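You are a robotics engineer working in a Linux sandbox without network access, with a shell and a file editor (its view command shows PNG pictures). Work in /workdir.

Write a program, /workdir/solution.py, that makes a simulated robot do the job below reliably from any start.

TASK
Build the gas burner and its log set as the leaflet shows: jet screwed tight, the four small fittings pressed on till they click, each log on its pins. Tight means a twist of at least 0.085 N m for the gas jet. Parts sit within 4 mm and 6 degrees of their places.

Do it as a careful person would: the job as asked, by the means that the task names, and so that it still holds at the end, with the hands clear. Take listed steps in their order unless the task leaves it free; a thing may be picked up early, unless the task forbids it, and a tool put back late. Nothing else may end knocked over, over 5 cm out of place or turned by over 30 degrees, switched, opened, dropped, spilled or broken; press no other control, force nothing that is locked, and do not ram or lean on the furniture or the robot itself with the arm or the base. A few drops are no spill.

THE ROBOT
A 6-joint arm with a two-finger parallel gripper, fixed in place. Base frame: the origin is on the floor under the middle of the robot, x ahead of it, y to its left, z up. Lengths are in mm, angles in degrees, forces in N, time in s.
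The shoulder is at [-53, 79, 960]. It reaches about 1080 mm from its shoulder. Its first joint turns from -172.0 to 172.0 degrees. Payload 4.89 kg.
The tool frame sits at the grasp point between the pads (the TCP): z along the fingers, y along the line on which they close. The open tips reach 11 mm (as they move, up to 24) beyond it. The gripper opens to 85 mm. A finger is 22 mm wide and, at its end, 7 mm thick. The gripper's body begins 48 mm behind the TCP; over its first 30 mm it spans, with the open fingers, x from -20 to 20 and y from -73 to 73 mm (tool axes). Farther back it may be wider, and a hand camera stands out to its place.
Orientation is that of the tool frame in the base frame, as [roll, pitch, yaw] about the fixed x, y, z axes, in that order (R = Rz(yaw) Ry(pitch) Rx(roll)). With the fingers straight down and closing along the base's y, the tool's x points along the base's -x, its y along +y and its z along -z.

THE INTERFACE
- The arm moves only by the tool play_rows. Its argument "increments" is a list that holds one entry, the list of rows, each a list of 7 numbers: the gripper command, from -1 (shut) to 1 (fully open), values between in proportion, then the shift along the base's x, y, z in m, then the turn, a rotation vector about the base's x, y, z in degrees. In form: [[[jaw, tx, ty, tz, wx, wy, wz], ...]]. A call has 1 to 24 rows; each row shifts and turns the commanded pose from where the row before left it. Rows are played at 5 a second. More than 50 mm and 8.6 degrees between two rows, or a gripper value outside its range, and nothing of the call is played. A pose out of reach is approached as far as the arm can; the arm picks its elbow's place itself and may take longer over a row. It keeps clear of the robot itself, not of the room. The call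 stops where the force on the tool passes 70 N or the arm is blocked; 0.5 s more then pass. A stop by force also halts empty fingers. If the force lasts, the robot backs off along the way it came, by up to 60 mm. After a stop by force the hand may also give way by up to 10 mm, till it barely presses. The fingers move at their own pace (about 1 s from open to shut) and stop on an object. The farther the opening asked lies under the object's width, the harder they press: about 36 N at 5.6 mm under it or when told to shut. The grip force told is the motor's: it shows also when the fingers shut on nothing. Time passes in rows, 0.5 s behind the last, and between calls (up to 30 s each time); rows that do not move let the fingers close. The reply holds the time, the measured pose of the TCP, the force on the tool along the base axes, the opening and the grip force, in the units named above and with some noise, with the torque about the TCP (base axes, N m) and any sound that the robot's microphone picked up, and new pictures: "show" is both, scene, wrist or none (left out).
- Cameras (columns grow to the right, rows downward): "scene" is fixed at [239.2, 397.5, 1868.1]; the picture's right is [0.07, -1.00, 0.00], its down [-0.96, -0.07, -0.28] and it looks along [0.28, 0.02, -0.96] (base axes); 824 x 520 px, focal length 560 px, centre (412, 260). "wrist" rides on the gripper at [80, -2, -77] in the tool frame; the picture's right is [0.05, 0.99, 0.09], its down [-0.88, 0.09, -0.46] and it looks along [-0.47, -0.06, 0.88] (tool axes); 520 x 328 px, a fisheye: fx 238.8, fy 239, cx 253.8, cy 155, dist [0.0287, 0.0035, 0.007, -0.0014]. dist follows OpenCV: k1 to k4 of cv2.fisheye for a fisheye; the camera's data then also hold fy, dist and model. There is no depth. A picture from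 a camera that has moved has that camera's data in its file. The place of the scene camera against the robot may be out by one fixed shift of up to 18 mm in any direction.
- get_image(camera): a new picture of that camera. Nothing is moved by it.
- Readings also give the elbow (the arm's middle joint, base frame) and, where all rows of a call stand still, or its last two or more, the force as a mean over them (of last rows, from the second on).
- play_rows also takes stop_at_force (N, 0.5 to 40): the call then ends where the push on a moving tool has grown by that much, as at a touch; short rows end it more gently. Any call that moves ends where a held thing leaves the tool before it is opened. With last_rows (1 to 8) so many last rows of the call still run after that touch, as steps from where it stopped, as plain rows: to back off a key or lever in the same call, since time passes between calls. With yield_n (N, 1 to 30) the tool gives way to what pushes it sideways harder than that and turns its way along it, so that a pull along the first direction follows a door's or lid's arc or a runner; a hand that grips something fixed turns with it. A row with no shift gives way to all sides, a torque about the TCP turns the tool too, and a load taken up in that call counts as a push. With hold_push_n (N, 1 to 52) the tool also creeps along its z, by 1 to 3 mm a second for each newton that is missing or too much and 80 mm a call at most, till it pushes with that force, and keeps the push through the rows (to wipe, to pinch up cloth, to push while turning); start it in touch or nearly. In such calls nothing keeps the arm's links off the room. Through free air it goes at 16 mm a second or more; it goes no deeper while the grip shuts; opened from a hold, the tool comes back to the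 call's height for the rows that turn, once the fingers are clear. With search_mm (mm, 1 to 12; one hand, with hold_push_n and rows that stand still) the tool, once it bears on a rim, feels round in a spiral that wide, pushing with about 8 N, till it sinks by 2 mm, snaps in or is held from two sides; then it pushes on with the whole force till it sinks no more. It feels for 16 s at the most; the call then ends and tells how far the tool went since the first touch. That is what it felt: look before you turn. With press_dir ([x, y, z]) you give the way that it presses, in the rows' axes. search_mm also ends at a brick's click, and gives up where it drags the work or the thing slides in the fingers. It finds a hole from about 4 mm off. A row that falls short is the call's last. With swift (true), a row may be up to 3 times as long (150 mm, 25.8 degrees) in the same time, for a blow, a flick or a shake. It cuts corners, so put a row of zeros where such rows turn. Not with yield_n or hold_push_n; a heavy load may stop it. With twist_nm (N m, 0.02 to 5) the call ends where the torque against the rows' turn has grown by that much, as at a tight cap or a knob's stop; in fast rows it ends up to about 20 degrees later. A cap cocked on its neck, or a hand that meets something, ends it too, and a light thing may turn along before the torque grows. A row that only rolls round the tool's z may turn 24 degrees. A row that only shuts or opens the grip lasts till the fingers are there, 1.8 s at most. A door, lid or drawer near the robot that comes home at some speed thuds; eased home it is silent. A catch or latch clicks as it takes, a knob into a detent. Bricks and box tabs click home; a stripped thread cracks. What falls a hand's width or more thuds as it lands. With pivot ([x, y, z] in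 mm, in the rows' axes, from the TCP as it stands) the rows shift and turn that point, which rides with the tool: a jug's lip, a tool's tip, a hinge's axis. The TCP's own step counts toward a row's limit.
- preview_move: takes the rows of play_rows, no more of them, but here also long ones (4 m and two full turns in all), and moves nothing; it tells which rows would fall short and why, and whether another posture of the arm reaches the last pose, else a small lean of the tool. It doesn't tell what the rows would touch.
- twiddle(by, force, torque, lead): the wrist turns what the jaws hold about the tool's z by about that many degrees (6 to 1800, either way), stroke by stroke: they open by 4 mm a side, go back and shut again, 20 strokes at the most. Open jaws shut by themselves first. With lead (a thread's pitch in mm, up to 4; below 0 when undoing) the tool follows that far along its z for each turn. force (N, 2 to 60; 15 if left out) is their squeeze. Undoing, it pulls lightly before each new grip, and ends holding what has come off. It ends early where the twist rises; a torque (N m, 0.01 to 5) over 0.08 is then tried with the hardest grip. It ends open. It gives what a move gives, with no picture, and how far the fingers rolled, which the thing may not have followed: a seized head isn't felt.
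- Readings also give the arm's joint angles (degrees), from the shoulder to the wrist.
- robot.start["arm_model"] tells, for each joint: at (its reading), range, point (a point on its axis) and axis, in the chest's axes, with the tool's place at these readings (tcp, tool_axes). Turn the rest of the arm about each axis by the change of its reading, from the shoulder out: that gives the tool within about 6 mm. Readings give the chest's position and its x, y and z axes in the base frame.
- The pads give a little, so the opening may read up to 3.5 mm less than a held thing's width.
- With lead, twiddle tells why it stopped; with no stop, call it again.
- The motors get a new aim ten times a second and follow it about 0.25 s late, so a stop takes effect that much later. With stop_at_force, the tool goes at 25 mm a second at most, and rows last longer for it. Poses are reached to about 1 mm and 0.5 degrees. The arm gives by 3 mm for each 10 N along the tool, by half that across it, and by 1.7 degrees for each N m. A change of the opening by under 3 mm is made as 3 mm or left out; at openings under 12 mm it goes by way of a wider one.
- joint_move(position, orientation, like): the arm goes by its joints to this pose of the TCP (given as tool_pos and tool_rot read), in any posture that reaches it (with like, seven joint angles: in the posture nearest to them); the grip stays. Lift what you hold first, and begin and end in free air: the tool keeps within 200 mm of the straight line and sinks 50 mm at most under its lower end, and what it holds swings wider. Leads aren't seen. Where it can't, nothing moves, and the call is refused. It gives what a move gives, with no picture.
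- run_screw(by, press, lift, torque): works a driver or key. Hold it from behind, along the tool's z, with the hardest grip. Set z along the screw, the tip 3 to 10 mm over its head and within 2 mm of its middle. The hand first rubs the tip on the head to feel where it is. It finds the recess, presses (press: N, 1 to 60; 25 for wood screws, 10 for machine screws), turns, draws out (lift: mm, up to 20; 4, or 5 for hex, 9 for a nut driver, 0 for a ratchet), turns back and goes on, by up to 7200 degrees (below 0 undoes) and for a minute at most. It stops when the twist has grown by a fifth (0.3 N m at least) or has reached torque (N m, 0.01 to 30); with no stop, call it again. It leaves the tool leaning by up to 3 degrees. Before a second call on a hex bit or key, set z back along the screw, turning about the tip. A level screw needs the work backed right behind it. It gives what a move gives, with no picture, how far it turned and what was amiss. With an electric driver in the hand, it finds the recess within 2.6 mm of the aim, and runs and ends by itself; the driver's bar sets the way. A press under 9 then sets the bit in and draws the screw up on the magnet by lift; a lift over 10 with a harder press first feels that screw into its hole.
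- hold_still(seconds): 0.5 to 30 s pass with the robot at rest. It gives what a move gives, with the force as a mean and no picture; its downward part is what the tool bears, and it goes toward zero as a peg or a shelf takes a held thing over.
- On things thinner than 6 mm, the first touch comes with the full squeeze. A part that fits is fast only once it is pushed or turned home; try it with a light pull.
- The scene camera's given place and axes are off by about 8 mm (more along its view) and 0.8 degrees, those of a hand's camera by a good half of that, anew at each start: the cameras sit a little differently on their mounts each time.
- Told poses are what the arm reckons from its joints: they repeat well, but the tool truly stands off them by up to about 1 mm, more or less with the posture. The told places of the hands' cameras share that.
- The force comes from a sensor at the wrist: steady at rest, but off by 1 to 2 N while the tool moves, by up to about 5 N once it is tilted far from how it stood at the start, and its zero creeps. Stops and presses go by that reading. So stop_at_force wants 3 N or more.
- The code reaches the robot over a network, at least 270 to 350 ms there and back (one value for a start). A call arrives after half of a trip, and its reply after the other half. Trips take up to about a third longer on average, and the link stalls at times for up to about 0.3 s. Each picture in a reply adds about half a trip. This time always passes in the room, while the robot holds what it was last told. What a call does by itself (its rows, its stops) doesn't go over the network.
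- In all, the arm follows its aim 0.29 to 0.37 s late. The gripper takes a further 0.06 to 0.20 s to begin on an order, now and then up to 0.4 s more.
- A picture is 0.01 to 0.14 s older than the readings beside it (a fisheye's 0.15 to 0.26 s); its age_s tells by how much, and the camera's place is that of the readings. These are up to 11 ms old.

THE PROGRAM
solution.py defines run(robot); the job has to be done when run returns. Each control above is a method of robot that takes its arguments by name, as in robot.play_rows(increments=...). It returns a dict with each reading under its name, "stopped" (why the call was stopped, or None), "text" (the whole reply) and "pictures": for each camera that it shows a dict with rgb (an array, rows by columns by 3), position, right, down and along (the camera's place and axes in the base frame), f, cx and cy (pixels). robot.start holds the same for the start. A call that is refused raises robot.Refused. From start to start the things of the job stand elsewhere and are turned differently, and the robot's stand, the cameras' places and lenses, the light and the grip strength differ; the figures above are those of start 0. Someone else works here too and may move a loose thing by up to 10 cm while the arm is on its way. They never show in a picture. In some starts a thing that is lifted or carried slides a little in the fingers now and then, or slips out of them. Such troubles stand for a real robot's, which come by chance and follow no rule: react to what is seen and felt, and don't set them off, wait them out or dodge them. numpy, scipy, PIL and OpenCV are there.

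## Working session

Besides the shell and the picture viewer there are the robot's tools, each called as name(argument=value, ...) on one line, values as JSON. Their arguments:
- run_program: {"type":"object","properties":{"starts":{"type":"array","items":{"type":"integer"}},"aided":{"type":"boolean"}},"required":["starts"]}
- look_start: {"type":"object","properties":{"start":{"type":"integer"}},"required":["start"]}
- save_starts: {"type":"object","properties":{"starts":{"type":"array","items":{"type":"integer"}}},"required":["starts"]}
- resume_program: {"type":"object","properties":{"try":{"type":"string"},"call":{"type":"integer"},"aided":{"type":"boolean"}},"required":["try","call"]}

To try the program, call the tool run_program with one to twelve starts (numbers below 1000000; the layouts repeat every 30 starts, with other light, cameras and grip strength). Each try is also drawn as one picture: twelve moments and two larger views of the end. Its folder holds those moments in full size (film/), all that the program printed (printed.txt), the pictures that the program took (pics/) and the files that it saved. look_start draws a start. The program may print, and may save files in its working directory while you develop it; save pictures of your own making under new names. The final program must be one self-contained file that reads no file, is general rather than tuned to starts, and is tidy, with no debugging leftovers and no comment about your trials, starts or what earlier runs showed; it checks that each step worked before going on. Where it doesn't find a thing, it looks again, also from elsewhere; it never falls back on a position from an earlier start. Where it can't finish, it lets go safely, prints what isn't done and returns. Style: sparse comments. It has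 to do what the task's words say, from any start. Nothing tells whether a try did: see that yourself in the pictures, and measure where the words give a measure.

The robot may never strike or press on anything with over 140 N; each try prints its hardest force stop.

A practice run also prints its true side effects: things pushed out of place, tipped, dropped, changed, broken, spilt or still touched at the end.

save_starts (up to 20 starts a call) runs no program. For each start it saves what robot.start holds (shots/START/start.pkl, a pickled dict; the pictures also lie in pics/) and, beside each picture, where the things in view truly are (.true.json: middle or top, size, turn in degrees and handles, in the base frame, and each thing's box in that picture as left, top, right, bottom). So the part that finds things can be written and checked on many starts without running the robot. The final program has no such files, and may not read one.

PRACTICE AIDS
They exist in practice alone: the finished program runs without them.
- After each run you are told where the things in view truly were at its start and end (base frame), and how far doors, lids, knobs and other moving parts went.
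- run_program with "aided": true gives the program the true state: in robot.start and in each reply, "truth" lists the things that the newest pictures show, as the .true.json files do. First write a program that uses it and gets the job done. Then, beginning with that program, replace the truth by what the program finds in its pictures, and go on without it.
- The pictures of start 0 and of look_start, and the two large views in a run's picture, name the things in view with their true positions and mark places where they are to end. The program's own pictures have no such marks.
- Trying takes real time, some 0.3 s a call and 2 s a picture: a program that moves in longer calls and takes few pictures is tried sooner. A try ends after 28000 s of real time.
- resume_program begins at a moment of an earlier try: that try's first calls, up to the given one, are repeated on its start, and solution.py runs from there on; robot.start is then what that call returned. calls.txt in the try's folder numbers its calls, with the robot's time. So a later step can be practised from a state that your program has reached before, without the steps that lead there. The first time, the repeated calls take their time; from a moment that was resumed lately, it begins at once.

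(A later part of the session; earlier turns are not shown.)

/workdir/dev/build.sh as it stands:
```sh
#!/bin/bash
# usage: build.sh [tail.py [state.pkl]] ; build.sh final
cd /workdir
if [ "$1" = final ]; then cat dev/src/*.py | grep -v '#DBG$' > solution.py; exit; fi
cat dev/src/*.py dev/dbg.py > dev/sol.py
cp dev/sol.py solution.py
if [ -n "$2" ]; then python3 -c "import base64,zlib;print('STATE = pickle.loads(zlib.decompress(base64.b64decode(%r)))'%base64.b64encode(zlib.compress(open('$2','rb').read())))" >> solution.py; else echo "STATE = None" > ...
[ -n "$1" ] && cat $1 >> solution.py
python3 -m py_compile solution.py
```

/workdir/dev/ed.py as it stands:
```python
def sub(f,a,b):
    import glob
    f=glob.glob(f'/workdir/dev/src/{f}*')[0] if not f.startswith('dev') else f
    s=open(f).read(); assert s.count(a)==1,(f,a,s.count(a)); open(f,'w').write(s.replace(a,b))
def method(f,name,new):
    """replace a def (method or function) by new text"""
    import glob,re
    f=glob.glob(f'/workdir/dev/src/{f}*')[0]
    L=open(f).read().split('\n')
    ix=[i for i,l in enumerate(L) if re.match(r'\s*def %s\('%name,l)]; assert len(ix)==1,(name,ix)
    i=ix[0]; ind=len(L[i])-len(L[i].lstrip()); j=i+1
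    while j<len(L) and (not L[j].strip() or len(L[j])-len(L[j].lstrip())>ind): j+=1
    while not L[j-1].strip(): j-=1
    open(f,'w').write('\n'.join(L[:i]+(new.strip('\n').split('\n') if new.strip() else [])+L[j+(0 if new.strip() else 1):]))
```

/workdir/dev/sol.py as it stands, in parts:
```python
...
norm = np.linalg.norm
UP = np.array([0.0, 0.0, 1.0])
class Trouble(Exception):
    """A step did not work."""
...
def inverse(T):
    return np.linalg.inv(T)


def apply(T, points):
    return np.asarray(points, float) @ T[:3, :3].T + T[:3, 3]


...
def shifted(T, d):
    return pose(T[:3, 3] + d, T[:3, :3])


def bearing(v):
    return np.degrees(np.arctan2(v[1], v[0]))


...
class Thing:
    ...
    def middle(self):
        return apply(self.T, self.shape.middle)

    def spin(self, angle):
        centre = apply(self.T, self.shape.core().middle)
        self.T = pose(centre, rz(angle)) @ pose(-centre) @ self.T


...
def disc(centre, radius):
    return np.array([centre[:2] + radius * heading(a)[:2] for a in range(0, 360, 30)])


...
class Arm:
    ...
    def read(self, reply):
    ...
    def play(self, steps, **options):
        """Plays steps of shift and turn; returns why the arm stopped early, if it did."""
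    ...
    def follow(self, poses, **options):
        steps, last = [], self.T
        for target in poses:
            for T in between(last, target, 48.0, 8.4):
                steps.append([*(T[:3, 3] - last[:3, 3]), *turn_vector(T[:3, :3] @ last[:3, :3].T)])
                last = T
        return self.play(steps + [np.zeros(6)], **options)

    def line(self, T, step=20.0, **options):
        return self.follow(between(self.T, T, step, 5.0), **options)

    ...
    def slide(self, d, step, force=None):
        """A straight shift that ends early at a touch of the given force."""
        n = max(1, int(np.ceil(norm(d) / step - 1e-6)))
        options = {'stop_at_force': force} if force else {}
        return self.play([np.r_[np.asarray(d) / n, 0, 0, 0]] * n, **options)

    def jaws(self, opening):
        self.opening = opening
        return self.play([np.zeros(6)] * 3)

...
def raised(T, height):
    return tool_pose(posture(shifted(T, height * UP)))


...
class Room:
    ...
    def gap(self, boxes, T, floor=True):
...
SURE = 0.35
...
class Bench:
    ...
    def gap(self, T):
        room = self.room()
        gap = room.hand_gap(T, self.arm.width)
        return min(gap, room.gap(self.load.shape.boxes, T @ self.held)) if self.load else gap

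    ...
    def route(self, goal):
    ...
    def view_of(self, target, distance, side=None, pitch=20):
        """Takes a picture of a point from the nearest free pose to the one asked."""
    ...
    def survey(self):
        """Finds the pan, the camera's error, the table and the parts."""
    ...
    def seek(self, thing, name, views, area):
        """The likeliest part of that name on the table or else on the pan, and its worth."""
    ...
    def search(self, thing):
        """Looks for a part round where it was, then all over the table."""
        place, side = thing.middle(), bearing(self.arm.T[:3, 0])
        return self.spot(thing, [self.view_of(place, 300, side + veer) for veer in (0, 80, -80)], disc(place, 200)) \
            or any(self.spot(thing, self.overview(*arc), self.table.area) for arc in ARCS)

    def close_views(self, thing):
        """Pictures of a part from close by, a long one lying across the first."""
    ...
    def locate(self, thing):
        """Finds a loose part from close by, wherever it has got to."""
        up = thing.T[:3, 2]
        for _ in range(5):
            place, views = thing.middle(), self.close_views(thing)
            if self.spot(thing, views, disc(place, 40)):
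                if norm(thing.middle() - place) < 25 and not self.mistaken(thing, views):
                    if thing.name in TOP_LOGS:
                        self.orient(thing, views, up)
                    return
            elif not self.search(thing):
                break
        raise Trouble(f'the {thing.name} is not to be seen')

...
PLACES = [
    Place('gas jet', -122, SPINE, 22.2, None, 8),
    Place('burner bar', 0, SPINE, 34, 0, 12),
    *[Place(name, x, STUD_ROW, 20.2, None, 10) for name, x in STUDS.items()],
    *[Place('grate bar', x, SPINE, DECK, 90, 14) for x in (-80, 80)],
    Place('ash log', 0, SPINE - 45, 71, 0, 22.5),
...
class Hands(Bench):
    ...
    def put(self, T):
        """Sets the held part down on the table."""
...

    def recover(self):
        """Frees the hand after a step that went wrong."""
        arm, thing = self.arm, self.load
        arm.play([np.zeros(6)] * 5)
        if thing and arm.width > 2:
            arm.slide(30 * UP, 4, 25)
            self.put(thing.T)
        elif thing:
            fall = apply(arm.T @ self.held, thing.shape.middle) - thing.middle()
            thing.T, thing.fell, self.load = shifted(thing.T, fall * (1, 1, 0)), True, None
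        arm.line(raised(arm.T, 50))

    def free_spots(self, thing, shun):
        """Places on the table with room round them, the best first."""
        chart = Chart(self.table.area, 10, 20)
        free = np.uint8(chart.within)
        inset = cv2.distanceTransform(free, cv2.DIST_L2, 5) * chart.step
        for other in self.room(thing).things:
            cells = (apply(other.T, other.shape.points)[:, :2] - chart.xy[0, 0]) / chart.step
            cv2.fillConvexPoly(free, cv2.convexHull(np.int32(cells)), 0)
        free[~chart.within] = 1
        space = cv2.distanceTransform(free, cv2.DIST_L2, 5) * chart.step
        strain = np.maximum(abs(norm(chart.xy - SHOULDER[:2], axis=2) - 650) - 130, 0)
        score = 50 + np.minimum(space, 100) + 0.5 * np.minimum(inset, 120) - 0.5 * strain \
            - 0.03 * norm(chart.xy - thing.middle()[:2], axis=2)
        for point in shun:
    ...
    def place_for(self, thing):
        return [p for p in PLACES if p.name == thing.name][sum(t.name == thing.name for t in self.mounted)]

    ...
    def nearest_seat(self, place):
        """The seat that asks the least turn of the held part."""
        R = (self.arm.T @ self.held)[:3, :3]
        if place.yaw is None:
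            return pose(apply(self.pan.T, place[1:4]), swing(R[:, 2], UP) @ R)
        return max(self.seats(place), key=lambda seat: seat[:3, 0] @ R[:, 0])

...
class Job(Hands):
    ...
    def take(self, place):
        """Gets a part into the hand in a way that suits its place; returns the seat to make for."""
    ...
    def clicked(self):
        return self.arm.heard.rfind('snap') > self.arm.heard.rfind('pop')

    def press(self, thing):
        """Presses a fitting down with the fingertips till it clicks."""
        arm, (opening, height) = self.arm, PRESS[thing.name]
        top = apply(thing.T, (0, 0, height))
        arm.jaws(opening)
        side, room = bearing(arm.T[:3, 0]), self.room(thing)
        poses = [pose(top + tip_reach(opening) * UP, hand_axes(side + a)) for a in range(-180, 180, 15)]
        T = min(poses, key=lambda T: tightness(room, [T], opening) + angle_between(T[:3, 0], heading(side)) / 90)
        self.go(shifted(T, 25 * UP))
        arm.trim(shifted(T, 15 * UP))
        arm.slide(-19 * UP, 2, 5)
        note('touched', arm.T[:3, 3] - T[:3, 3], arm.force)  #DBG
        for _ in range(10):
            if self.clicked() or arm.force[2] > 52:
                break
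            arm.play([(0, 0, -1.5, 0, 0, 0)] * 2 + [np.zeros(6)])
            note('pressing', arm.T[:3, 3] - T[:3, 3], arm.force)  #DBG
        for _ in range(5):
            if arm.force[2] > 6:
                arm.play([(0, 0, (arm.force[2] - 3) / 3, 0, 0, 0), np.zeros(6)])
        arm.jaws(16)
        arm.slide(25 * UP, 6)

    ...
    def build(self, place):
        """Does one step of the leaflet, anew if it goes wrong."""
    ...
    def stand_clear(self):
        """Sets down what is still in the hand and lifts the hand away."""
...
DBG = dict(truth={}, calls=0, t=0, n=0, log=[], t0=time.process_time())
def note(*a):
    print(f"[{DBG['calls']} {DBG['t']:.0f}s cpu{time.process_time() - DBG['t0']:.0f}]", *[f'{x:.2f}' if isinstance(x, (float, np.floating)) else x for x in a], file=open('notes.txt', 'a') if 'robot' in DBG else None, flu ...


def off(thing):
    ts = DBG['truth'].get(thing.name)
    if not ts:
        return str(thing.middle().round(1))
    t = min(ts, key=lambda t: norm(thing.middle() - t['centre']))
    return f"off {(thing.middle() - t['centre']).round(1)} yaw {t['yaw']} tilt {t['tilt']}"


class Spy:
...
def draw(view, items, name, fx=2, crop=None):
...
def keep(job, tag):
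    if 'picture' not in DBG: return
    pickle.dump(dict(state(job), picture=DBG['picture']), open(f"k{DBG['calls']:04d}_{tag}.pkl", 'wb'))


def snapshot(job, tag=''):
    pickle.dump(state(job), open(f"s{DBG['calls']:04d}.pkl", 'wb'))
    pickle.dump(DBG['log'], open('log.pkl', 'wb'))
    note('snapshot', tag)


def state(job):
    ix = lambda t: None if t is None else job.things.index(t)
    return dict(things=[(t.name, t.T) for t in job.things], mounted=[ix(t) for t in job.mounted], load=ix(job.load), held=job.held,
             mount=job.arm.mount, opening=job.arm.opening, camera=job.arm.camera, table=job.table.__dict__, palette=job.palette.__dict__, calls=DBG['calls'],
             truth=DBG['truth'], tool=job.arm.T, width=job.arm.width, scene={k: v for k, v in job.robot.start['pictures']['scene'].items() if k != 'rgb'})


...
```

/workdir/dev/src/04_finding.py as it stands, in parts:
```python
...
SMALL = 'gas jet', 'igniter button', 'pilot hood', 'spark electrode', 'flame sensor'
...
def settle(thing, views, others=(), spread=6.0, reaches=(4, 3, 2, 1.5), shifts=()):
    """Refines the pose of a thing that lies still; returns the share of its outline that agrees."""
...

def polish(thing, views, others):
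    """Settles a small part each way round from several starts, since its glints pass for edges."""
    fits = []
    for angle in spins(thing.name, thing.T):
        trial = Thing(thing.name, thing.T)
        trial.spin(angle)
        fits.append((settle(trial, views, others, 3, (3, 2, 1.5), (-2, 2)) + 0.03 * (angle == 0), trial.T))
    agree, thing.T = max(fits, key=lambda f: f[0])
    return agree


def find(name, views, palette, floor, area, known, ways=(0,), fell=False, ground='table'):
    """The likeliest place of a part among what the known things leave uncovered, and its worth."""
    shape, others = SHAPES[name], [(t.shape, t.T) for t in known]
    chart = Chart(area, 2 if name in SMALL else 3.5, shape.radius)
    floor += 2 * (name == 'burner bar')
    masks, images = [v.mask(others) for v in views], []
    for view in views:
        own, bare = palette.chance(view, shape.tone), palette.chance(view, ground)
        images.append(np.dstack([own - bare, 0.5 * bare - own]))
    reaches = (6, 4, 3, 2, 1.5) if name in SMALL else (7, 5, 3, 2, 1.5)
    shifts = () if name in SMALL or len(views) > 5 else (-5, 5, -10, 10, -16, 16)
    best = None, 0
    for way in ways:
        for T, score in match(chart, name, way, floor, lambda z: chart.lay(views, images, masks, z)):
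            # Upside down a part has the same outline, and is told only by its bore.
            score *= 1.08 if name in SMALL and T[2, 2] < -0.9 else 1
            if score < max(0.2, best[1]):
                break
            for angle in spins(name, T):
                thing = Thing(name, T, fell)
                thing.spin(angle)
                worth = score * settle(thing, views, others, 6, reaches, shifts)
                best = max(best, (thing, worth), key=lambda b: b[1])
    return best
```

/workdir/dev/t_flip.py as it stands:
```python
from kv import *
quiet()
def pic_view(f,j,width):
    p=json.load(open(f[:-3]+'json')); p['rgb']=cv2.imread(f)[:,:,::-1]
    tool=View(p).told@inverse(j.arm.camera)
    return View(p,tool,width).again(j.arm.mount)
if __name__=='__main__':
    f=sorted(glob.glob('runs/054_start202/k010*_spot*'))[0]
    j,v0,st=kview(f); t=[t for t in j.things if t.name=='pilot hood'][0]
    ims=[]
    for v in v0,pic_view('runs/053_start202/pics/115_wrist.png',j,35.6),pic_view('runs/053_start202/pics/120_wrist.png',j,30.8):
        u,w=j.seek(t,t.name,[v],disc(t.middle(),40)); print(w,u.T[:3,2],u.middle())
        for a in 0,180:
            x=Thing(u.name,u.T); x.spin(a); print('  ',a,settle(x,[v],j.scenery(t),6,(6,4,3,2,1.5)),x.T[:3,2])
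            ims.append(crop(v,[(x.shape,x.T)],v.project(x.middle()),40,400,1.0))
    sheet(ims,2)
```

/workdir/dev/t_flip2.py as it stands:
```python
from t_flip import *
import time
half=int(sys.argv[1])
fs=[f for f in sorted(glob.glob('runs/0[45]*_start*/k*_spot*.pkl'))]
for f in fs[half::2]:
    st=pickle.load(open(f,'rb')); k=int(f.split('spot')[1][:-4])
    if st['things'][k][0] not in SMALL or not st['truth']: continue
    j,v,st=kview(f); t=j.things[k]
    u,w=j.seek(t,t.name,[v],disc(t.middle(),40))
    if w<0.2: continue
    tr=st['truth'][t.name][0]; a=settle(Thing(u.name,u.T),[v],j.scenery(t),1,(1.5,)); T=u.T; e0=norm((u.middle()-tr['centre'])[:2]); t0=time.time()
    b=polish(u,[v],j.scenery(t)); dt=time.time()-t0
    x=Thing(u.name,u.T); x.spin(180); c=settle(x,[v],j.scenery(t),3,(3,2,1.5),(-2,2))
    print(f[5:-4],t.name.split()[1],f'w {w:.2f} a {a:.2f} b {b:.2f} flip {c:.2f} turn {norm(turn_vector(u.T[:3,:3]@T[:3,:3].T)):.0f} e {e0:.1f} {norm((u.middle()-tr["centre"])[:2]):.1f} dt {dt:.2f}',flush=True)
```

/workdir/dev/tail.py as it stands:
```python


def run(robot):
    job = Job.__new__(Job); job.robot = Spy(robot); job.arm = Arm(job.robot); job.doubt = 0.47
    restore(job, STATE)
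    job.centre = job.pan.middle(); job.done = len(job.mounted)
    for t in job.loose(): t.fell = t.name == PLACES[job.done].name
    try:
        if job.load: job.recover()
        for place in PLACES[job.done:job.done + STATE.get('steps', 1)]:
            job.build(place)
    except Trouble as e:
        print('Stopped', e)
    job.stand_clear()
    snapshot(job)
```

```bash
cd /workdir; cat > /tmp/e.py <<'EOF'
import sys; sys.path.insert(0,'/workdir/dev')
from ed import *
s=open('/workdir/dev/src/04_finding.py').read()
a=s.index('def polish('); b=s.index('def find(name')
open('/workdir/dev/src/04_finding.py','w').write(s[:a]+s[b:])
sub('04','''    reaches = (6, 4, 3, 2, 1.5) if name in SMALL else (7, 5, 3, 2, 1.5)
    shifts = () if name in SMALL or len(views) > 5 else (-5, 5, -10, 10, -16, 16)
    best = None, 0
''','''    best, close = (None, 0), len(views) < 6
''')
sub('04','''                worth = score * settle(thing, views, others, 6, reaches, shifts)
                best = max(best, (thing, worth), key=lambda b: b[1])
''','''                if name not in SMALL:
                    agree = settle(thing, views, others, 6, (7, 5, 3, 2, 1.5), (-5, 5, -10, 10, -16, 16) * close)
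                elif (agree := settle(thing, views, others, 6, (6, 4, 3, 2, 1.5))) < 0.85 and close:
                    # A glint may pass for an edge, so the fit is begun anew from round about.
                    agree = settle(thing, views, others, 3, (3, 2, 1.5), (-2, 2))
                best = max(best, (thing, score * agree), key=lambda b: b[1])
''')
EOF
python3 /tmp/e.py; dev/build.sh; sed -i 's/b=polish(u,\[v\],j.scenery(t))/b=a/' dev/t_flip2.py; python3 dev/t_flip.py | grep -v "^  "; (timeout 550 python3 dev/t_flip2.py 0 > dev/a.out & timeout 550 python3 dev/t_flip2.py 1 > dev/b.out; wait); cat dev/a.out dev/b.out | awk '$6<0.75' | sort -k2,2 -k6,6n | head -50
python3 - <<'EOF'
import glob,re,collections
D=collections.defaultdict(list)
for f in glob.glob('runs/0[45]*/notes.txt')+glob.glob('runs/03[5-9]*/notes.txt'):
    L=open(f).read().split('\n'); n=None
    for i,l in enumerate(L):
        m=re.search(r'\] (?:plan|fetch) (\w+ \w+)',l)
        if m: n=m.group(1)
        m=re.search(r'last look ([\d.]+)',l)
        if m and 'gripped' in L[i+1]: D[n].append(float(m.group(1)))
for n,v in D.items(): print(n,len(v),sorted(v)[:8])
EOF
```

```text
1.2422149939970537 [-0.99 -0.17  0.02] [687.4  295.33 749.86]
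1.2180791974067688 [-0.98 -0.17  0.02] [687.31 295.33 749.86]
1.2071703387572703 [-0.99 -0.17  0.02] [687.06 295.09 749.86]
048_start175/k0253_spot10 button w 0.31 a 0.00 b 0.00 flip 0.12 turn 0 e 85.2 85.2 dt 0.00
047_start105/k0145_spot12 hood w 0.31 a 0.58 b 0.58 flip 0.66 turn 0 e 109.5 109.5 dt 0.00
049_start199/k0124_spot12 hood w 0.82 a 0.73 b 0.73 flip 0.50 turn 0 e 0.7 0.7 dt 0.00
048_start170/k0051_spot14 jet w 0.82 a 0.69 b 0.69 flip 0.71 turn 0 e 0.6 0.6 dt 0.00
048_start151/k0046_spot14 jet w 1.04 a 0.70 b 0.70 flip 0.72 turn 0 e 1.1 1.1 dt 0.00
048_start170/k0243_spot11 sensor w 0.25 a 0.38 b 0.38 flip 0.17 turn 0 e 20.0 20.0 dt 0.00
048_start170/k0250_spot11 sensor w 0.29 a 0.47 b 0.47 flip 0.20 turn 0 e 19.5 19.5 dt 0.00
049_start180/k0201_spot11 sensor w 0.77 a 0.63 b 0.63 flip 0.56 turn 0 e 14.3 14.3 dt 0.00
048_start153/k0237_spot11 sensor w 0.25 a 0.68 b 0.68 flip 0.57 turn 0 e 27.6 27.6 dt 0.00
gas jet 81 [0.49, 0.5, 0.54, 0.69, 0.82, 0.9, 0.9, 0.91]
burner bar 111 [0.44, 0.64, 0.66, 0.68, 0.71, 0.71, 0.73, 0.73]
pilot hood 81 [0.72, 0.78, 0.84, 0.86, 0.86, 0.86, 0.89, 0.89]
spark electrode 87 [0.67, 0.69, 0.7, 0.7, 0.73, 0.75, 0.76, 0.76]
flame sensor 113 [0.83, 0.83, 0.86, 0.87, 0.87, 0.89, 0.89, 0.9]
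igniter button 62 [0.87, 0.93, 0.94, 0.95, 0.95, 0.95, 0.95, 0.95]
grate bar 139 [0.58, 0.69, 0.8, 0.82, 0.82, 0.82, 0.82, 0.83]
ash log 77 [0.48, 0.53, 0.6, 0.6, 0.6, 0.61, 0.64, 0.65]
oak log 73 [0.7, 0.7, 0.7, 0.73, 0.74, 0.76, 0.76, 0.76]
birch log 156 [0.32, 0.34, 0.41, 0.51, 0.55, 0.86, 0.87, 0.88]
charred log 74 [0.82, 0.88, 0.89, 0.95, 0.97, 0.98, 0.98, 0.98]
None 2 [0.99, 1.0]
```

```bash
cd /workdir; cat > /tmp/e.py <<'EOF'
import sys; sys.path.insert(0,'/workdir/dev')
from ed import *
method('07','spot','''
    def spot(self, thing, views, area, least=SURE):
        """Looks for a loose part in the pictures; tells whether it is there."""
        keep(self, f'spot{self.things.index(thing)}')  #DBG
        found, worth = self.seek(thing, thing.name, views, area)
        note('spot', thing.name, worth, found and off(found))  #DBG
        if worth > least:
            thing.T = found.T
        draw(views[0], [(thing.shape, thing.T)], 'spot')  #DBG
        return worth > least
''')
sub('07','''        for _ in range(5):
            place, views = thing.middle(), self.close_views(thing)
            if self.spot(thing, views, disc(place, 40)):''','''        for least in [1.5 * SURE] + [SURE] * 4:
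            place, views = thing.middle(), self.close_views(thing)
            if self.spot(thing, views, disc(place, 40), least):''')
method('08','recover','''
    def recover(self):
        """Frees the hand after a step that went wrong."""
        arm, thing = self.arm, self.load
        arm.play([np.zeros(6)] * 5)
        if thing and arm.width > 2:
            arm.slide(30 * UP, 4, 25)
            self.put(thing.T)
        elif thing:
            self.reckon_fall(thing)
        arm.line(raised(arm.T, 50))

    def reckon_fall(self, thing):
        """Guesses where a part that slipped has landed: on its pins, or on whatever lay under it."""
        T, seat, room = self.arm.T @ self.held, self.nearest_seat(self.place_for(thing)), self.room()
        fall, self.load = apply(T, thing.shape.middle) - thing.middle(), None
        if thing.name not in SMALL and norm((T - seat)[:2, 3]) < 10:
            thing.T = seat
            self.mounted.append(thing)
            return
        thing.T, thing.fell = shifted(thing.T, fall * (1, 1, 0)), True
        thing.spin(bearing(T[:3, 0]) - bearing(thing.T[:3, 0]))
        while thing.name not in SMALL and room.gap(thing.shape.boxes, thing.T, False) < 0:
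            thing.T = shifted(thing.T, 5 * UP)
''')
sub('09','''        arm.slide(-19 * UP, 2, 5)
        note('touched', arm.T[:3, 3] - T[:3, 3], arm.force)  #DBG
        for _ in range(10):
            if self.clicked() or arm.force[2] > 52:''','''        arm.slide(-19 * UP, 2, 5)
        note('touched', arm.T[:3, 3] - T[:3, 3], arm.force)  #DBG
        for _ in range(10):
            if self.clicked() or arm.force[2] > 52 or arm.T[2, 3] < T[2, 3] - 6:''')
EOF
python3 /tmp/e.py; grep -h "pressing" runs/04[89]*/notes.txt | sed 's/.*pressing \[//; s/\].*//' | awk '{print $3}' | sort -n | head -3
cat > dev/ex5.py <<'EOF'


class Drop(Job):
    dropped = False

    def mount(self, place):
        if self.dropped or self.done != self.which:
            return super().mount(place)
        arm, rng = self.arm, self.rng
        seat = self.take(place)
        path = self.route(shifted(seat, (place.entry + 28) * UP) @ inverse(self.held))
        inside = [k for k, T in enumerate(path) if (abs(apply(inverse(self.pan.T), T[:3, 3])[:2]) < (175, 127)).all() and norm((T - path[-1])[:2, 3]) > 8]
        arm.follow(path[:rng.choice(inside) + 1])
        arm.holding, self.dropped = 0, True
        arm.jaws(arm.width + 14); arm.play([np.zeros(6)] * 5); arm.slide(30 * UP, 10); arm.jaws(0); arm.T = shifted(arm.T, -30 * UP)
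        if not ONLY_LOOK:
            raise Trouble('DROPPED')
        thing = self.load
        self.recover()
        thing.T = shifted(thing.T, 15 * UP)
        note('TROUBLE', 'DROPPED', thing.name, off(thing))
        views = self.close_views(thing)
        note('truth', off(thing))
        p, side = thing.middle(), bearing(arm.T[:3, 0])
        views += [self.view_of(p, 300, side + veer) for veer in (0, 80, -80)]
        for v in views: v.hand = []
        pickle.dump(dict(state(self), views=[v.__dict__ for v in views], k=self.things.index(thing)), open('drop.pkl', 'wb'))
        raise KeyError('enough')


ONLY_LOOK = True


def run(robot):
    job = Drop(Spy(robot))
    job.rng = np.random.default_rng(int(robot.start['pictures']['scene']['rgb'].sum()))
    job.which = job.rng.choice([1, 6, 7, 7, 8, 9, 10, 11, 12])
    try:
        job.survey()
        for place in PLACES:
            job.build(place)
            if job.dropped: break
    except (Trouble, KeyError) as trouble:
        print(f'Stopped: {trouble}')
    job.stand_clear()
    snapshot(job)
EOF
dev/build.sh dev/ex5.py
```

```text
-1.68
-1.59
-1.5
```

run_program(starts=[212,214,215,216,217,218,219,220,221,222,223,224], aided=true)

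```text
start 212: the program ran to its end; ended at 1635 s after 739 calls; force stops 0; side effects: none; picture: runs/055_start212/film.png
truly, at the start (base frame, mm): burner bar middle [621.0, -212.0, 745.0], turned -49.0 degrees; grate bar middle [278.0, -549.0, 770.0], turned -114.0 degrees; grate bar middle [167.0, -612.0, 770.0], turned -167.0 degrees; oak log middle [894.0, -83.0, 755.0], turned -26.0 degrees; ash log middle [738.0, -119.0, 755.0], turned 136.0 degrees; birch log middle [106.0, -766.0, 743.0], turned -167.0 degrees; charred log middle [472.0, -781.0, 743.0], turned -139.0 degrees; birch log middle [331.0, -725.0, 743.0], turned -135.0 degrees; gas jet middle [55.0, -673.0, 740.0], turned 7.0 degrees; pilot hood middle [279.0, -381.0, 739.0], turned 104.0 degrees; spark electrode middle [400.0, -631.0, 739.0], turned -2.0 degrees; flame sensor middle [285.0, -486.0, 738.0], turned 137.0 degrees; igniter button middle [495.0, -630.0, 741.0], turned -89.0 degrees; burner pan middle [506.0, -397.0, 756.0], turned -133.0 degrees
truly, at the end (base frame, mm): burner bar middle [521.0, -407.0, 776.0], turned -133.0 degrees; grate bar middle [574.0, -350.0, 786.0], turned -132.0 degrees; grate bar middle [466.0, -468.0, 786.0], turned -132.0 degrees; oak log middle [894.0, -83.0, 755.0], turned -26.0 degrees; ash log middle [741.0, -110.0, 755.0], turned 140.0 degrees; birch log middle [106.0, -766.0, 743.0], turned -167.0 degrees; charred log middle [472.0, -781.0, 743.0], turned -139.0 degrees; birch log middle [331.0, -725.0, 743.0], turned -135.0 degrees; gas jet middle [601.0, -319.0, 762.0], turned -132.0 degrees; pilot hood middle [500.0, -276.0, 769.0], turned 62.0 degrees; spark electrode middle [469.0, -309.0, 771.0], turned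 178.0 degrees; flame sensor middle [439.0, -342.0, 773.0], turned -72.0 degrees; igniter button middle [368.0, -420.0, 761.0], turned -87.0 degrees
gas jet: tightened with 0.31 N m
ash log: the ash log is not to be seen
ash log: the ash log is not to be seen
ash log: the ash log is not to be seen
ash log: the ash log is not to be seen
ash log: the ash log is not to be seen
ash log: the ash log is not to be seen
Stopped: the ash log could not be mounted

start 214: the program ran to its end; ended at 1270 s after 533 calls; force stops 0; side effects: none; picture: runs/055_start214/film.png
truly, at the start (base frame, mm): burner bar middle [254.0, 711.0, 748.0], turned 64.0 degrees; grate bar middle [676.0, 516.0, 772.0], turned -44.0 degrees; grate bar middle [650.0, 369.0, 772.0], turned -34.0 degrees; oak log middle [165.0, 747.0, 758.0], turned 59.0 degrees; ash log middle [-33.0, 827.0, 758.0], turned 174.0 degrees; birch log middle [820.0, 342.0, 745.0], turned -57.0 degrees; charred log middle [814.0, 648.0, 745.0], turned -135.0 degrees; birch log middle [644.0, 716.0, 745.0], turned 145.0 degrees; gas jet middle [402.0, 471.0, 743.0], turned 125.0 degrees; pilot hood middle [686.0, 279.0, 742.0], turned -31.0 degrees; spark electrode middle [751.0, 471.0, 742.0], turned 71.0 degrees; flame sensor middle [443.0, 777.0, 740.0], turned 38.0 degrees; igniter button middle [468.0, 386.0, 744.0], turned -63.0 degrees; wooden rest middle [245.0, 727.0, 737.0], turned -30.0 degrees; burner pan middle [432.0, 622.0, 758.0], turned -30.0 degrees
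truly, at the end (base frame, mm): burner bar middle [439.0, 638.0, 778.0], turned -30.0 degrees; grate bar middle [372.0, 678.0, 788.0], turned 150.0 degrees; grate bar middle [510.0, 597.0, 788.0], turned 150.0 degrees; oak log middle [464.0, 676.0, 830.0], turned 150.0 degrees; ash log middle [418.0, 598.0, 830.0], turned -30.0 degrees; birch log middle [509.0, 598.0, 851.0], turned 34.0 degrees; charred log middle [508.0, 641.0, 851.0], turned 29.0 degrees; birch log middle [373.0, 678.0, 851.0], turned 85.0 degrees; pilot hood middle [315.0, 590.0, 771.0], turned 151.0 degrees; spark electrode middle [354.0, 568.0, 773.0], turned -47.0 degrees; flame sensor middle [393.0, 545.0, 775.0], turned -45.0 degrees; igniter button middle [483.0, 492.0, 764.0], turned 87.0 degrees; burner pan middle [432.0, 622.0, 758.0], turned -30.0 degrees; leaflet middle [563.0, 960.0, 866.0], turned -33.0 degrees; wooden rest middle [245.0, 727.0, 737.0], turned -30.0 degrees
gas jet: tightened with 0.30 N m
Stopped: 'enough'

start 215: the program ran to its end; ended at 133 s after 52 calls; force stops 0; side effects: none; picture: runs/055_start215/film.png
truly, at the start (base frame, mm): burner bar middle [681.0, 19.0, 759.0], turned 146.0 degrees; grate bar middle [328.0, -330.0, 785.0], turned -114.0 degrees; grate bar middle [300.0, -400.0, 785.0], turned -124.0 degrees; oak log middle [783.0, 66.0, 771.0], turned -51.0 degrees; ash log middle [762.0, 196.0, 771.0], turned -38.0 degrees; birch log middle [357.0, -261.0, 758.0], turned -47.0 degrees; charred log middle [292.0, -538.0, 758.0], turned -74.0 degrees; birch log middle [457.0, -414.0, 758.0], turned 73.0 degrees; gas jet middle [183.0, -446.0, 756.0], turned 139.0 degrees; pilot hood middle [575.0, -569.0,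 755.0], turned -44.0 degrees; spark electrode middle [446.0, -82.0, 755.0], turned -58.0 degrees; flame sensor middle [373.0, -476.0, 753.0], turned -141.0 degrees; igniter button middle [603.0, -410.0, 757.0], turned 127.0 degrees; wooden rest middle [708.0, 32.0, 750.0], turned -139.0 degrees; burner pan middle [576.0, -167.0, 771.0], turned -126.0 degrees
truly, at the end (base frame, mm): burner bar middle [681.0, 19.0, 759.0], turned 146.0 degrees; grate bar middle [328.0, -330.0, 785.0], turned -114.0 degrees; grate bar middle [300.0, -400.0, 785.0], turned -124.0 degrees; oak log middle [783.0, 66.0, 771.0], turned -51.0 degrees; ash log middle [762.0, 196.0, 771.0], turned -38.0 degrees; birch log middle [357.0, -261.0, 758.0], turned -47.0 degrees; charred log middle [292.0, -538.0, 758.0], turned -74.0 degrees; birch log middle [457.0, -414.0, 758.0], turned 73.0 degrees; gas jet middle [183.0, -446.0, 756.0], turned 139.0 degrees; pilot hood middle [575.0, -569.0, 755.0], turned -44.0 degrees; spark electrode middle [446.0, -82.0, 755.0], turned -58.0 degrees; flame sensor middle [373.0, -476.0, 753.0], turned -141.0 degrees; igniter button middle [603.0, -410.0, 757.0], turned 127.0 degrees
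gas jet: the arm stopped on its way (None)
gas jet: the arm stopped on its way (None)
gas jet: the arm stopped on its way (None)
gas jet: the arm stopped on its way (None)
gas jet: the arm stopped on its way (None)
gas jet: the arm stopped on its way (None)
Stopped: the gas jet could not be mounted

start 216: the program ran to its end; ended at 833 s after 355 calls; force stops 0; side effects: none; picture: runs/055_start216/film.png
truly, at the start (base frame, mm): burner bar middle [338.0, 650.0, 748.0], turned 48.0 degrees; grate bar middle [895.0, 381.0, 772.0], turned 71.0 degrees; grate bar middle [724.0, 294.0, 772.0], turned -118.0 degrees; oak log middle [334.0, 791.0, 757.0], turned 59.0 degrees; ash log middle [181.0, 862.0, 757.0], turned -104.0 degrees; birch log middle [923.0, 233.0, 745.0], turned 168.0 degrees; charred log middle [709.0, 199.0, 745.0], turned -13.0 degrees; birch log middle [743.0, 503.0, 745.0], turned -127.0 degrees; gas jet middle [594.0, 671.0, 742.0], turned -38.0 degrees; pilot hood middle [609.0, 315.0, 742.0], turned 151.0 degrees; spark electrode middle [579.0, 269.0, 741.0], turned 74.0 degrees; flame sensor middle [491.0, 290.0, 740.0], turned -85.0 degrees; igniter button middle [818.0, 160.0, 743.0], turned 97.0 degrees; wooden rest middle [346.0, 670.0, 737.0], turned -41.0 degrees
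truly, at the end (base frame, mm): burner bar middle [518.0, 547.0, 778.0], turned -38.0 degrees; grate bar middle [621.0, 486.0, 788.0], turned -38.0 degrees; grate bar middle [457.0, 596.0, 788.0], turned -39.0 degrees; oak log middle [334.0, 791.0, 757.0], turned 59.0 degrees; ash log middle [181.0, 862.0, 757.0], turned -104.0 degrees; birch log middle [923.0, 233.0, 745.0], turned 168.0 degrees; charred log middle [709.0, 199.0, 745.0], turned -13.0 degrees; birch log middle [743.0, 503.0, 745.0], turned -127.0 degrees; flame sensor middle [459.0, 461.0, 775.0], turned -85.0 degrees; igniter button middle [541.0, 396.0, 763.0], turned 2.0 degrees; burner pan middle [509.0, 532.0, 758.0], turned -39.0 degrees; leaflet middle [750.0, 797.0, 865.0], turned -41.0 degrees; wooden rest middle [346.0, 670.0, 737.0], turned -41.0 degrees
gas jet: tightened with 0.22 N m
Stopped: 'enough'

start 217: the program ran to its end; ended at 736 s after 310 calls; force stops 0; side effects: none; picture: runs/055_start217/film.png
truly, at the start (base frame, mm): burner bar middle [143.0, 701.0, 758.0], turned 56.0 degrees; grate bar middle [50.0, 926.0, 782.0], turned 159.0 degrees; grate bar middle [547.0, 395.0, 782.0], turned -25.0 degrees; oak log middle [58.0, 765.0, 768.0], turned 63.0 degrees; ash log middle [371.0, 397.0, 768.0], turned -39.0 degrees; birch log middle [810.0, 532.0, 755.0], turned 122.0 degrees; charred log middle [619.0, 299.0, 755.0], turned 32.0 degrees; birch log middle [695.0, 433.0, 755.0], turned 48.0 degrees; gas jet middle [497.0, 758.0, 753.0], turned -125.0 degrees; pilot hood middle [605.0, 514.0, 752.0], turned -140.0 degrees; spark electrode middle [722.0, 273.0, 752.0], turned -31.0 degrees; flame sensor middle [609.0, 367.0, 750.0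], turned -85.0 degrees; igniter button middle [585.0, 633.0, 754.0], turned 140.0 degrees; wooden rest middle [135.0, 681.0, 747.0], turned -42.0 degrees
truly, at the end (base frame, mm): burner bar middle [398.0, 628.0, 788.0], turned -43.0 degrees; grate bar middle [50.0, 926.0, 782.0], turned 159.0 degrees; grate bar middle [470.0, 531.0, 793.0], turned 72.0 degrees; oak log middle [58.0, 765.0, 768.0], turned 63.0 degrees; ash log middle [371.0, 397.0, 768.0], turned -39.0 degrees; birch log middle [810.0, 532.0, 755.0], turned 122.0 degrees; charred log middle [619.0, 299.0, 755.0], turned 32.0 degrees; birch log middle [695.0, 433.0, 755.0], turned 48.0 degrees; pilot hood middle [267.0, 607.0, 781.0], turned -176.0 degrees; spark electrode middle [299.0, 577.0, 783.0], turned -36.0 degrees; flame sensor middle [332.0, 546.0, 785.0], turned -50.0 degrees; igniter button middle [409.0, 474.0, 774.0], turned 128.0 degrees; burner pan middle [388.0, 612.0, 768.0], turned -43.0 degrees; leaflet middle [651.0, 838.0, 876.0], turned -35.0 degrees
gas jet: tightened with 0.30 N m
Stopped: 'enough'

start 218: the program ran to its end; ended at 1211 s after 520 calls; force stops 0; side effects: none; picture: runs/055_start218/film.png
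truly, at the start (base frame, mm): burner bar middle [147.0, 673.0, 754.0], turned 67.0 degrees; grate bar middle [526.0, 389.0, 777.0], turned -44.0 degrees; grate bar middle [638.0, 177.0, 777.0], turned 67.0 degrees; oak log middle [165.0, 870.0, 763.0], turned 49.0 degrees; ash log middle [26.0, 947.0, 763.0], turned -123.0 degrees; birch log middle [683.0, 288.0, 750.0], turned -69.0 degrees; charred log middle [642.0, 462.0, 750.0], turned -40.0 degrees; birch log middle [738.0, 539.0, 750.0], turned -179.0 degrees; gas jet middle [475.0, 470.0, 748.0], turned -128.0 degrees; pilot hood middle [383.0, 368.0, 747.0], turned 169.0 degrees; spark electrode middle [527.0, 628.0, 747.0], turned -169.0 degrees; flame sensor middle [549.0, 310.0, 746.0], turned 150.0 degrees; igniter button middle [419.0, 778.0, 749.0], turned -123.0 degrees; burner pan middle [341.0, 594.0, 763.0], turned -38.0 degrees; wooden rest middle [151.0, 703.0, 742.0], turned -39.0 degrees
truly, at the end (base frame, mm): burner bar middle [350.0, 609.0, 784.0], turned -38.0 degrees; grate bar middle [289.0, 657.0, 793.0], turned -38.0 degrees; grate bar middle [416.0, 558.0, 793.0], turned 142.0 degrees; oak log middle [380.0, 643.0, 835.0], turned 142.0 degrees; ash log middle [324.0, 572.0, 835.0], turned -38.0 degrees; birch log middle [436.0, 544.0, 856.0], turned 24.0 degrees; charred log middle [642.0, 462.0, 750.0], turned -40.0 degrees; birch log middle [289.0, 656.0, 856.0], turned 77.0 degrees; pilot hood middle [221.0, 577.0, 777.0], turned -171.0 degrees; spark electrode middle [257.0, 550.0, 779.0], turned -37.0 degrees; flame sensor middle [293.0, 522.0, 781.0], turned -52.0 degrees; igniter button middle [376.0, 458.0, 769.0], turned 124.0 degrees; burner pan middle [341.0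, 594.0, 763.0], turned -38.0 degrees
gas jet: tightened with 0.24 N m
Stopped: 'enough'

start 219: the program ran to its end; ended at 1141 s after 479 calls; force stops 0; side effects: none; picture: runs/055_start219/film.png
truly, at the start (base frame, mm): burner bar middle [634.0, -267.0, 763.0], turned 128.0 degrees; grate bar middle [250.0, -287.0, 787.0], turned 138.0 degrees; grate bar middle [192.0, -524.0, 787.0], turned -76.0 degrees; oak log middle [879.0, -64.0, 773.0], turned -66.0 degrees; ash log middle [676.0, -134.0, 773.0], turned -22.0 degrees; birch log middle [63.0, -568.0, 760.0], turned -35.0 degrees; charred log middle [444.0, -772.0, 760.0], turned 126.0 degrees; birch log middle [244.0, -737.0, 760.0], turned -30.0 degrees; gas jet middle [232.0, -406.0, 758.0], turned -159.0 degrees; pilot hood middle [168.0, -481.0, 757.0], turned -151.0 degrees; spark electrode middle [290.0, -619.0, 757.0], turned -32.0 degrees; flame sensor middle [119.0, -647.0, 755.0], turned 147.0 degrees; igniter button middle [396.0, -584.0, 759.0], turned -145.0 degrees
truly, at the end (base frame, mm): burner bar middle [458.0, -373.0, 793.0], turned -139.0 degrees; grate bar middle [517.0, -322.0, 803.0], turned 41.0 degrees; grate bar middle [396.0, -426.0, 803.0], turned 40.0 degrees; oak log middle [486.0, -408.0, 845.0], turned -139.0 degrees; ash log middle [428.0, -339.0, 845.0], turned -139.0 degrees; birch log middle [332.0, -476.0, 812.0], turned 72.0 degrees; birch log middle [517.0, -323.0, 866.0], turned 155.0 degrees; pilot hood middle [453.0, -240.0, 786.0], turned 63.0 degrees; spark electrode middle [419.0, -270.0, 788.0], turned -140.0 degrees; flame sensor middle [385.0, -299.0, 790.0], turned -124.0 degrees; igniter button middle [305.0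, -367.0, 779.0], turned 90.0 degrees; burner pan middle [445.0, -361.0, 773.0], turned -139.0 degrees; leaflet middle [735.0, -578.0, 881.0], turned -142.0 degrees
gas jet: tightened with 0.23 N m
Stopped: 'enough'

start 220: the program ran to its end; ended at 1138 s after 462 calls; force stops 0; side effects: none; picture: runs/055_start220/film.png
truly, at the start (base frame, mm): burner bar middle [370.0, 830.0, 757.0], turned 59.0 degrees; grate bar middle [623.0, 268.0, 780.0], turned 55.0 degrees; grate bar middle [632.0, 412.0, 780.0], turned -27.0 degrees; oak log middle [276.0, 836.0, 766.0], turned -114.0 degrees; ash log middle [142.0, 882.0, 766.0], turned -155.0 degrees; birch log middle [801.0, 264.0, 753.0], turned -115.0 degrees; charred log middle [746.0, 512.0, 753.0], turned 121.0 degrees; birch log middle [903.0, 524.0, 753.0], turned -53.0 degrees; gas jet middle [730.0, 700.0, 751.0], turned -30.0 degrees; pilot hood middle [628.0, 693.0, 750.0], turned -23.0 degrees; spark electrode middle [504.0, 371.0, 750.0], turned -83.0 degrees; flame sensor middle [350.0, 502.0, 749.0], turned -158.0 degrees; igniter button middle [454.0, 405.0, 752.0], turned -121.0 degrees
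truly, at the end (base frame, mm): burner bar middle [507.0, 631.0, 787.0], turned -53.0 degrees; grate bar middle [557.0, 565.0, 796.0], turned -53.0 degrees; grate bar middle [461.0, 694.0, 796.0], turned -53.0 degrees; oak log middle [545.0, 657.0, 838.0], turned 127.0 degrees; ash log middle [473.0, 603.0, 838.0], turned -53.0 degrees; birch log middle [590.0, 541.0, 859.0], turned -1.0 degrees; charred log middle [746.0, 512.0, 753.0], turned 121.0 degrees; birch log middle [460.0, 692.0, 859.0], turned -118.0 degrees; pilot hood middle [374.0, 635.0, 780.0], turned -51.0 degrees; spark electrode middle [401.0, 599.0, 782.0], turned -52.0 degrees; flame sensor middle [428.0, 563.0, 784.0], turned -71.0 degrees; igniter button middle [491.0, 479.0, 772.0], turned -174.0 degrees; burner pan middle [495.0, 619.0, 766.0], turned -53.0 degrees; leaflet middle [756.0, 847.0, 874.0], turned -35.0 degrees
gas jet: tightened with 0.23 N m
Stopped: 'enough'

start 221: the program ran to its end; ended at 371 s after 116 calls; force stops 0; side effects: none; picture: runs/055_start221/film.png
truly, at the start (base frame, mm): burner bar middle [566.0, 397.0, 746.0], turned 29.0 degrees; grate bar middle [700.0, -93.0, 770.0], turned -60.0 degrees; grate bar middle [672.0, -183.0, 770.0], turned -53.0 degrees; oak log middle [598.0, 635.0, 756.0], turned -149.0 degrees; ash log middle [562.0, 505.0, 756.0], turned 28.0 degrees; birch log middle [998.0, -45.0, 743.0], turned -104.0 degrees; charred log middle [679.0, -309.0, 743.0], turned -44.0 degrees; birch log middle [849.0, -181.0, 743.0], turned -50.0 degrees; gas jet middle [795.0, 16.0, 741.0], turned 29.0 degrees; pilot hood middle [969.0, 118.0, 740.0], turned 106.0 degrees; spark electrode middle [678.0, -15.0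, 740.0], turned 82.0 degrees; flame sensor middle [848.0, 105.0, 738.0], turned -37.0 degrees; igniter button middle [829.0, -9.0, 742.0], turned 117.0 degrees
truly, at the end (base frame, mm): burner bar middle [645.0, 218.0, 758.0], turned -121.0 degrees; grate bar middle [700.0, -93.0, 770.0], turned -60.0 degrees; grate bar middle [672.0, -183.0, 770.0], turned -53.0 degrees; oak log middle [598.0, 635.0, 756.0], turned -149.0 degrees; ash log middle [562.0, 505.0, 756.0], turned 28.0 degrees; birch log middle [998.0, -45.0, 743.0], turned -104.0 degrees; charred log middle [679.0, -309.0, 743.0], turned -44.0 degrees; birch log middle [849.0, -181.0, 743.0], turned -50.0 degrees; gas jet middle [736.0, 279.0, 763.0], turned -127.0 degrees; pilot hood middle [969.0, 118.0, 740.0], turned 106.0 degrees; spark electrode middle [678.0, -15.0, 740.0], turned 82.0 degrees; flame sensor middle [848.0, 105.0, 738.0], turned -37.0 degrees; burner pan middle [648.0, 192.0, 756.0], turned -127.0 degrees; leaflet middle [940.0, 392.0, 864.0], turned -72.0 degrees; wooden rest middle [597.0, 413.0, 735.0], turned -60.0 degrees
gas jet: tightened with 0.27 N m
Stopped: 'enough'

start 222: the program ran to its end; ended at 1210 s after 492 calls; force stops 0; side effects: none; picture: runs/055_start222/film.png
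truly, at the start (base frame, mm): burner bar middle [431.0, 757.0, 753.0], turned 42.0 degrees; grate bar middle [892.0, 477.0, 777.0], turned -163.0 degrees; grate bar middle [685.0, 310.0, 777.0], turned 6.0 degrees; oak log middle [291.0, 705.0, 762.0], turned 55.0 degrees; ash log middle [274.0, 954.0, 762.0], turned -92.0 degrees; birch log middle [736.0, 394.0, 750.0], turned -53.0 degrees; charred log middle [823.0, 416.0, 750.0], turned -45.0 degrees; birch log middle [740.0, 211.0, 750.0], turned 37.0 degrees; gas jet middle [952.0, 338.0, 747.0], turned 59.0 degrees; pilot hood middle [657.0, 660.0, 747.0], turned 20.0 degrees; spark electrode middle [880.0, 272.0, 746.0], turned 29.0 degrees; flame sensor middle [869.0, 156.0, 745.0], turned 66.0 degrees; igniter button middle [548.0, 271.0, 748.0], turned -102.0 degrees; burner pan middle [515.0, 520.0, 763.0], turned -42.0 degrees; wooden rest middle [442.0, 745.0, 742.0], turned -41.0 degrees
truly, at the end (base frame, mm): burner bar middle [524.0, 534.0, 783.0], turned -41.0 degrees; grate bar middle [586.0, 480.0, 793.0], turned 139.0 degrees; grate bar middle [466.0, 586.0, 793.0], turned 139.0 degrees; oak log middle [556.0, 567.0, 834.0], turned -42.0 degrees; ash log middle [496.0, 499.0, 834.0], turned 138.0 degrees; birch log middle [579.0, 525.0, 855.0], turned -84.0 degrees; charred log middle [823.0, 416.0, 750.0], turned -45.0 degrees; birch log middle [740.0, 211.0, 750.0], turned 37.0 degrees; pilot hood middle [394.0, 511.0, 776.0], turned 153.0 degrees; spark electrode middle [427.0, 482.0, 778.0], turned -54.0 degrees; flame sensor middle [461.0, 452.0, 780.0], turned -85.0 degrees; igniter button middle [540.0, 382.0, 768.0], turned -54.0 degrees; burner pan middle [515.0, 520.0,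 763.0], turned -41.0 degrees; leaflet middle [770.0, 798.0, 870.0], turned -42.0 degrees; wooden rest middle [442.0, 745.0, 742.0], turned -41.0 degrees
gas jet: tightened with 0.26 N m
Stopped: 'enough'

start 223: the program ran to its end; ended at 1108 s after 475 calls; force stops 0; side effects: none; picture: runs/055_start223/film.png
truly, at the start (base frame, mm): burner bar middle [414.0, 654.0, 746.0], turned 40.0 degrees; grate bar middle [826.0, 402.0, 770.0], turned 59.0 degrees; grate bar middle [685.0, 131.0, 770.0], turned -63.0 degrees; oak log middle [347.0, 740.0, 756.0], turned 41.0 degrees; ash log middle [259.0, 877.0, 756.0], turned -28.0 degrees; birch log middle [801.0, 221.0, 743.0], turned 148.0 degrees; charred log middle [721.0, 50.0, 743.0], turned -8.0 degrees; birch log middle [856.0, 261.0, 743.0], turned -50.0 degrees; gas jet middle [584.0, 152.0, 741.0], turned -81.0 degrees; pilot hood middle [703.0, 351.0, 740.0], turned 34.0 degrees; spark electrode middle [820.0, 72.0, 740.0], turned -14.0 degrees; flame sensor middle [446.0, 273.0, 738.0], turned -65.0 degrees; igniter button middle [615.0, 285.0, 742.0], turned 59.0 degrees
truly, at the end (base frame, mm): burner bar middle [533.0, 481.0, 776.0], turned -51.0 degrees; grate bar middle [484.0, 542.0, 786.0], turned -51.0 degrees; grate bar middle [585.0, 418.0, 786.0], turned -51.0 degrees; oak log middle [569.0, 508.0, 828.0], turned -51.0 degrees; ash log middle [500.0, 451.0, 828.0], turned -51.0 degrees; birch log middle [485.0, 541.0, 849.0], turned -116.0 degrees; charred log middle [721.0, 50.0, 743.0], turned -8.0 degrees; birch log middle [741.0, 310.0, 743.0], turned -132.0 degrees; pilot hood middle [400.0, 480.0, 769.0], turned 145.0 degrees; spark electrode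 middle [428.0, 445.0, 771.0], turned -96.0 degrees; flame sensor middle [457.0, 410.0, 773.0], turned -78.0 degrees; igniter button middle [523.0, 328.0, 762.0], turned 6.0 degrees; burner pan middle [521.0, 468.0, 756.0], turned -51.0 degrees; leaflet middle [697.0, 739.0, 864.0], turned -49.0 degrees
gas jet: tightened with 0.48 N m
igniter button: the part slipped out of the fingers
Stopped: 'enough'

start 224: the program ran to its end; ended at 1088 s after 460 calls; force stops 0; side effects: none; picture: runs/055_start224/film.png
truly, at the start (base frame, mm): burner bar middle [365.0, 673.0, 752.0], turned 44.0 degrees; grate bar middle [849.0, 483.0, 778.0], turned 22.0 degrees; grate bar middle [586.0, 253.0, 778.0], turned 11.0 degrees; oak log middle [162.0, 841.0, 764.0], turned 35.0 degrees; ash log middle [222.0, 719.0, 764.0], turned 57.0 degrees; birch log middle [700.0, 218.0, 751.0], turned 35.0 degrees; charred log middle [828.0, 187.0, 751.0], turned -150.0 degrees; birch log middle [787.0, 364.0, 751.0], turned -50.0 degrees; gas jet middle [594.0, 678.0, 749.0], turned -93.0 degrees; pilot hood middle [719.0, 447.0, 748.0], turned 105.0 degrees; spark electrode middle [655.0, 348.0, 748.0], turned 101.0 degrees; flame sensor middle [378.0, 438.0, 746.0], turned -77.0 degrees; igniter button middle [701.0, 519.0, 750.0], turned -31.0 degrees; burner pan middle [487.0, 533.0, 764.0], turned -47.0 degrees
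truly, at the end (base frame, mm): burner bar middle [498.0, 547.0, 784.0], turned -47.0 degrees; grate bar middle [554.0, 487.0, 794.0], turned 133.0 degrees; grate bar middle [444.0, 603.0, 794.0], turned 134.0 degrees; oak log middle [531.0, 576.0, 836.0], turned 134.0 degrees; ash log middle [466.0, 514.0, 836.0], turned -47.0 degrees; birch log middle [553.0, 487.0, 857.0], turned 18.0 degrees; charred log middle [611.0, 352.0, 753.0], turned 58.0 degrees; birch log middle [445.0, 603.0, 857.0], turned 69.0 degrees; pilot hood middle [365.0, 535.0, 777.0], turned 169.0 degrees; spark electrode middle [396.0, 503.0, 779.0], turned -49.0 degrees; flame sensor middle [427.0, 470.0, 781.0], turned -76.0 degrees; igniter button middle [499.0, 394.0, 770.0], turned -136.0 degrees; burner pan middle [486.0, 533.0, 764.0], turned -47.0 degrees; leaflet middle [729.0, 787.0, 872.0], turned -51.0 degrees
gas jet: tightened with 0.21 N m
Stopped: 'enough'
```

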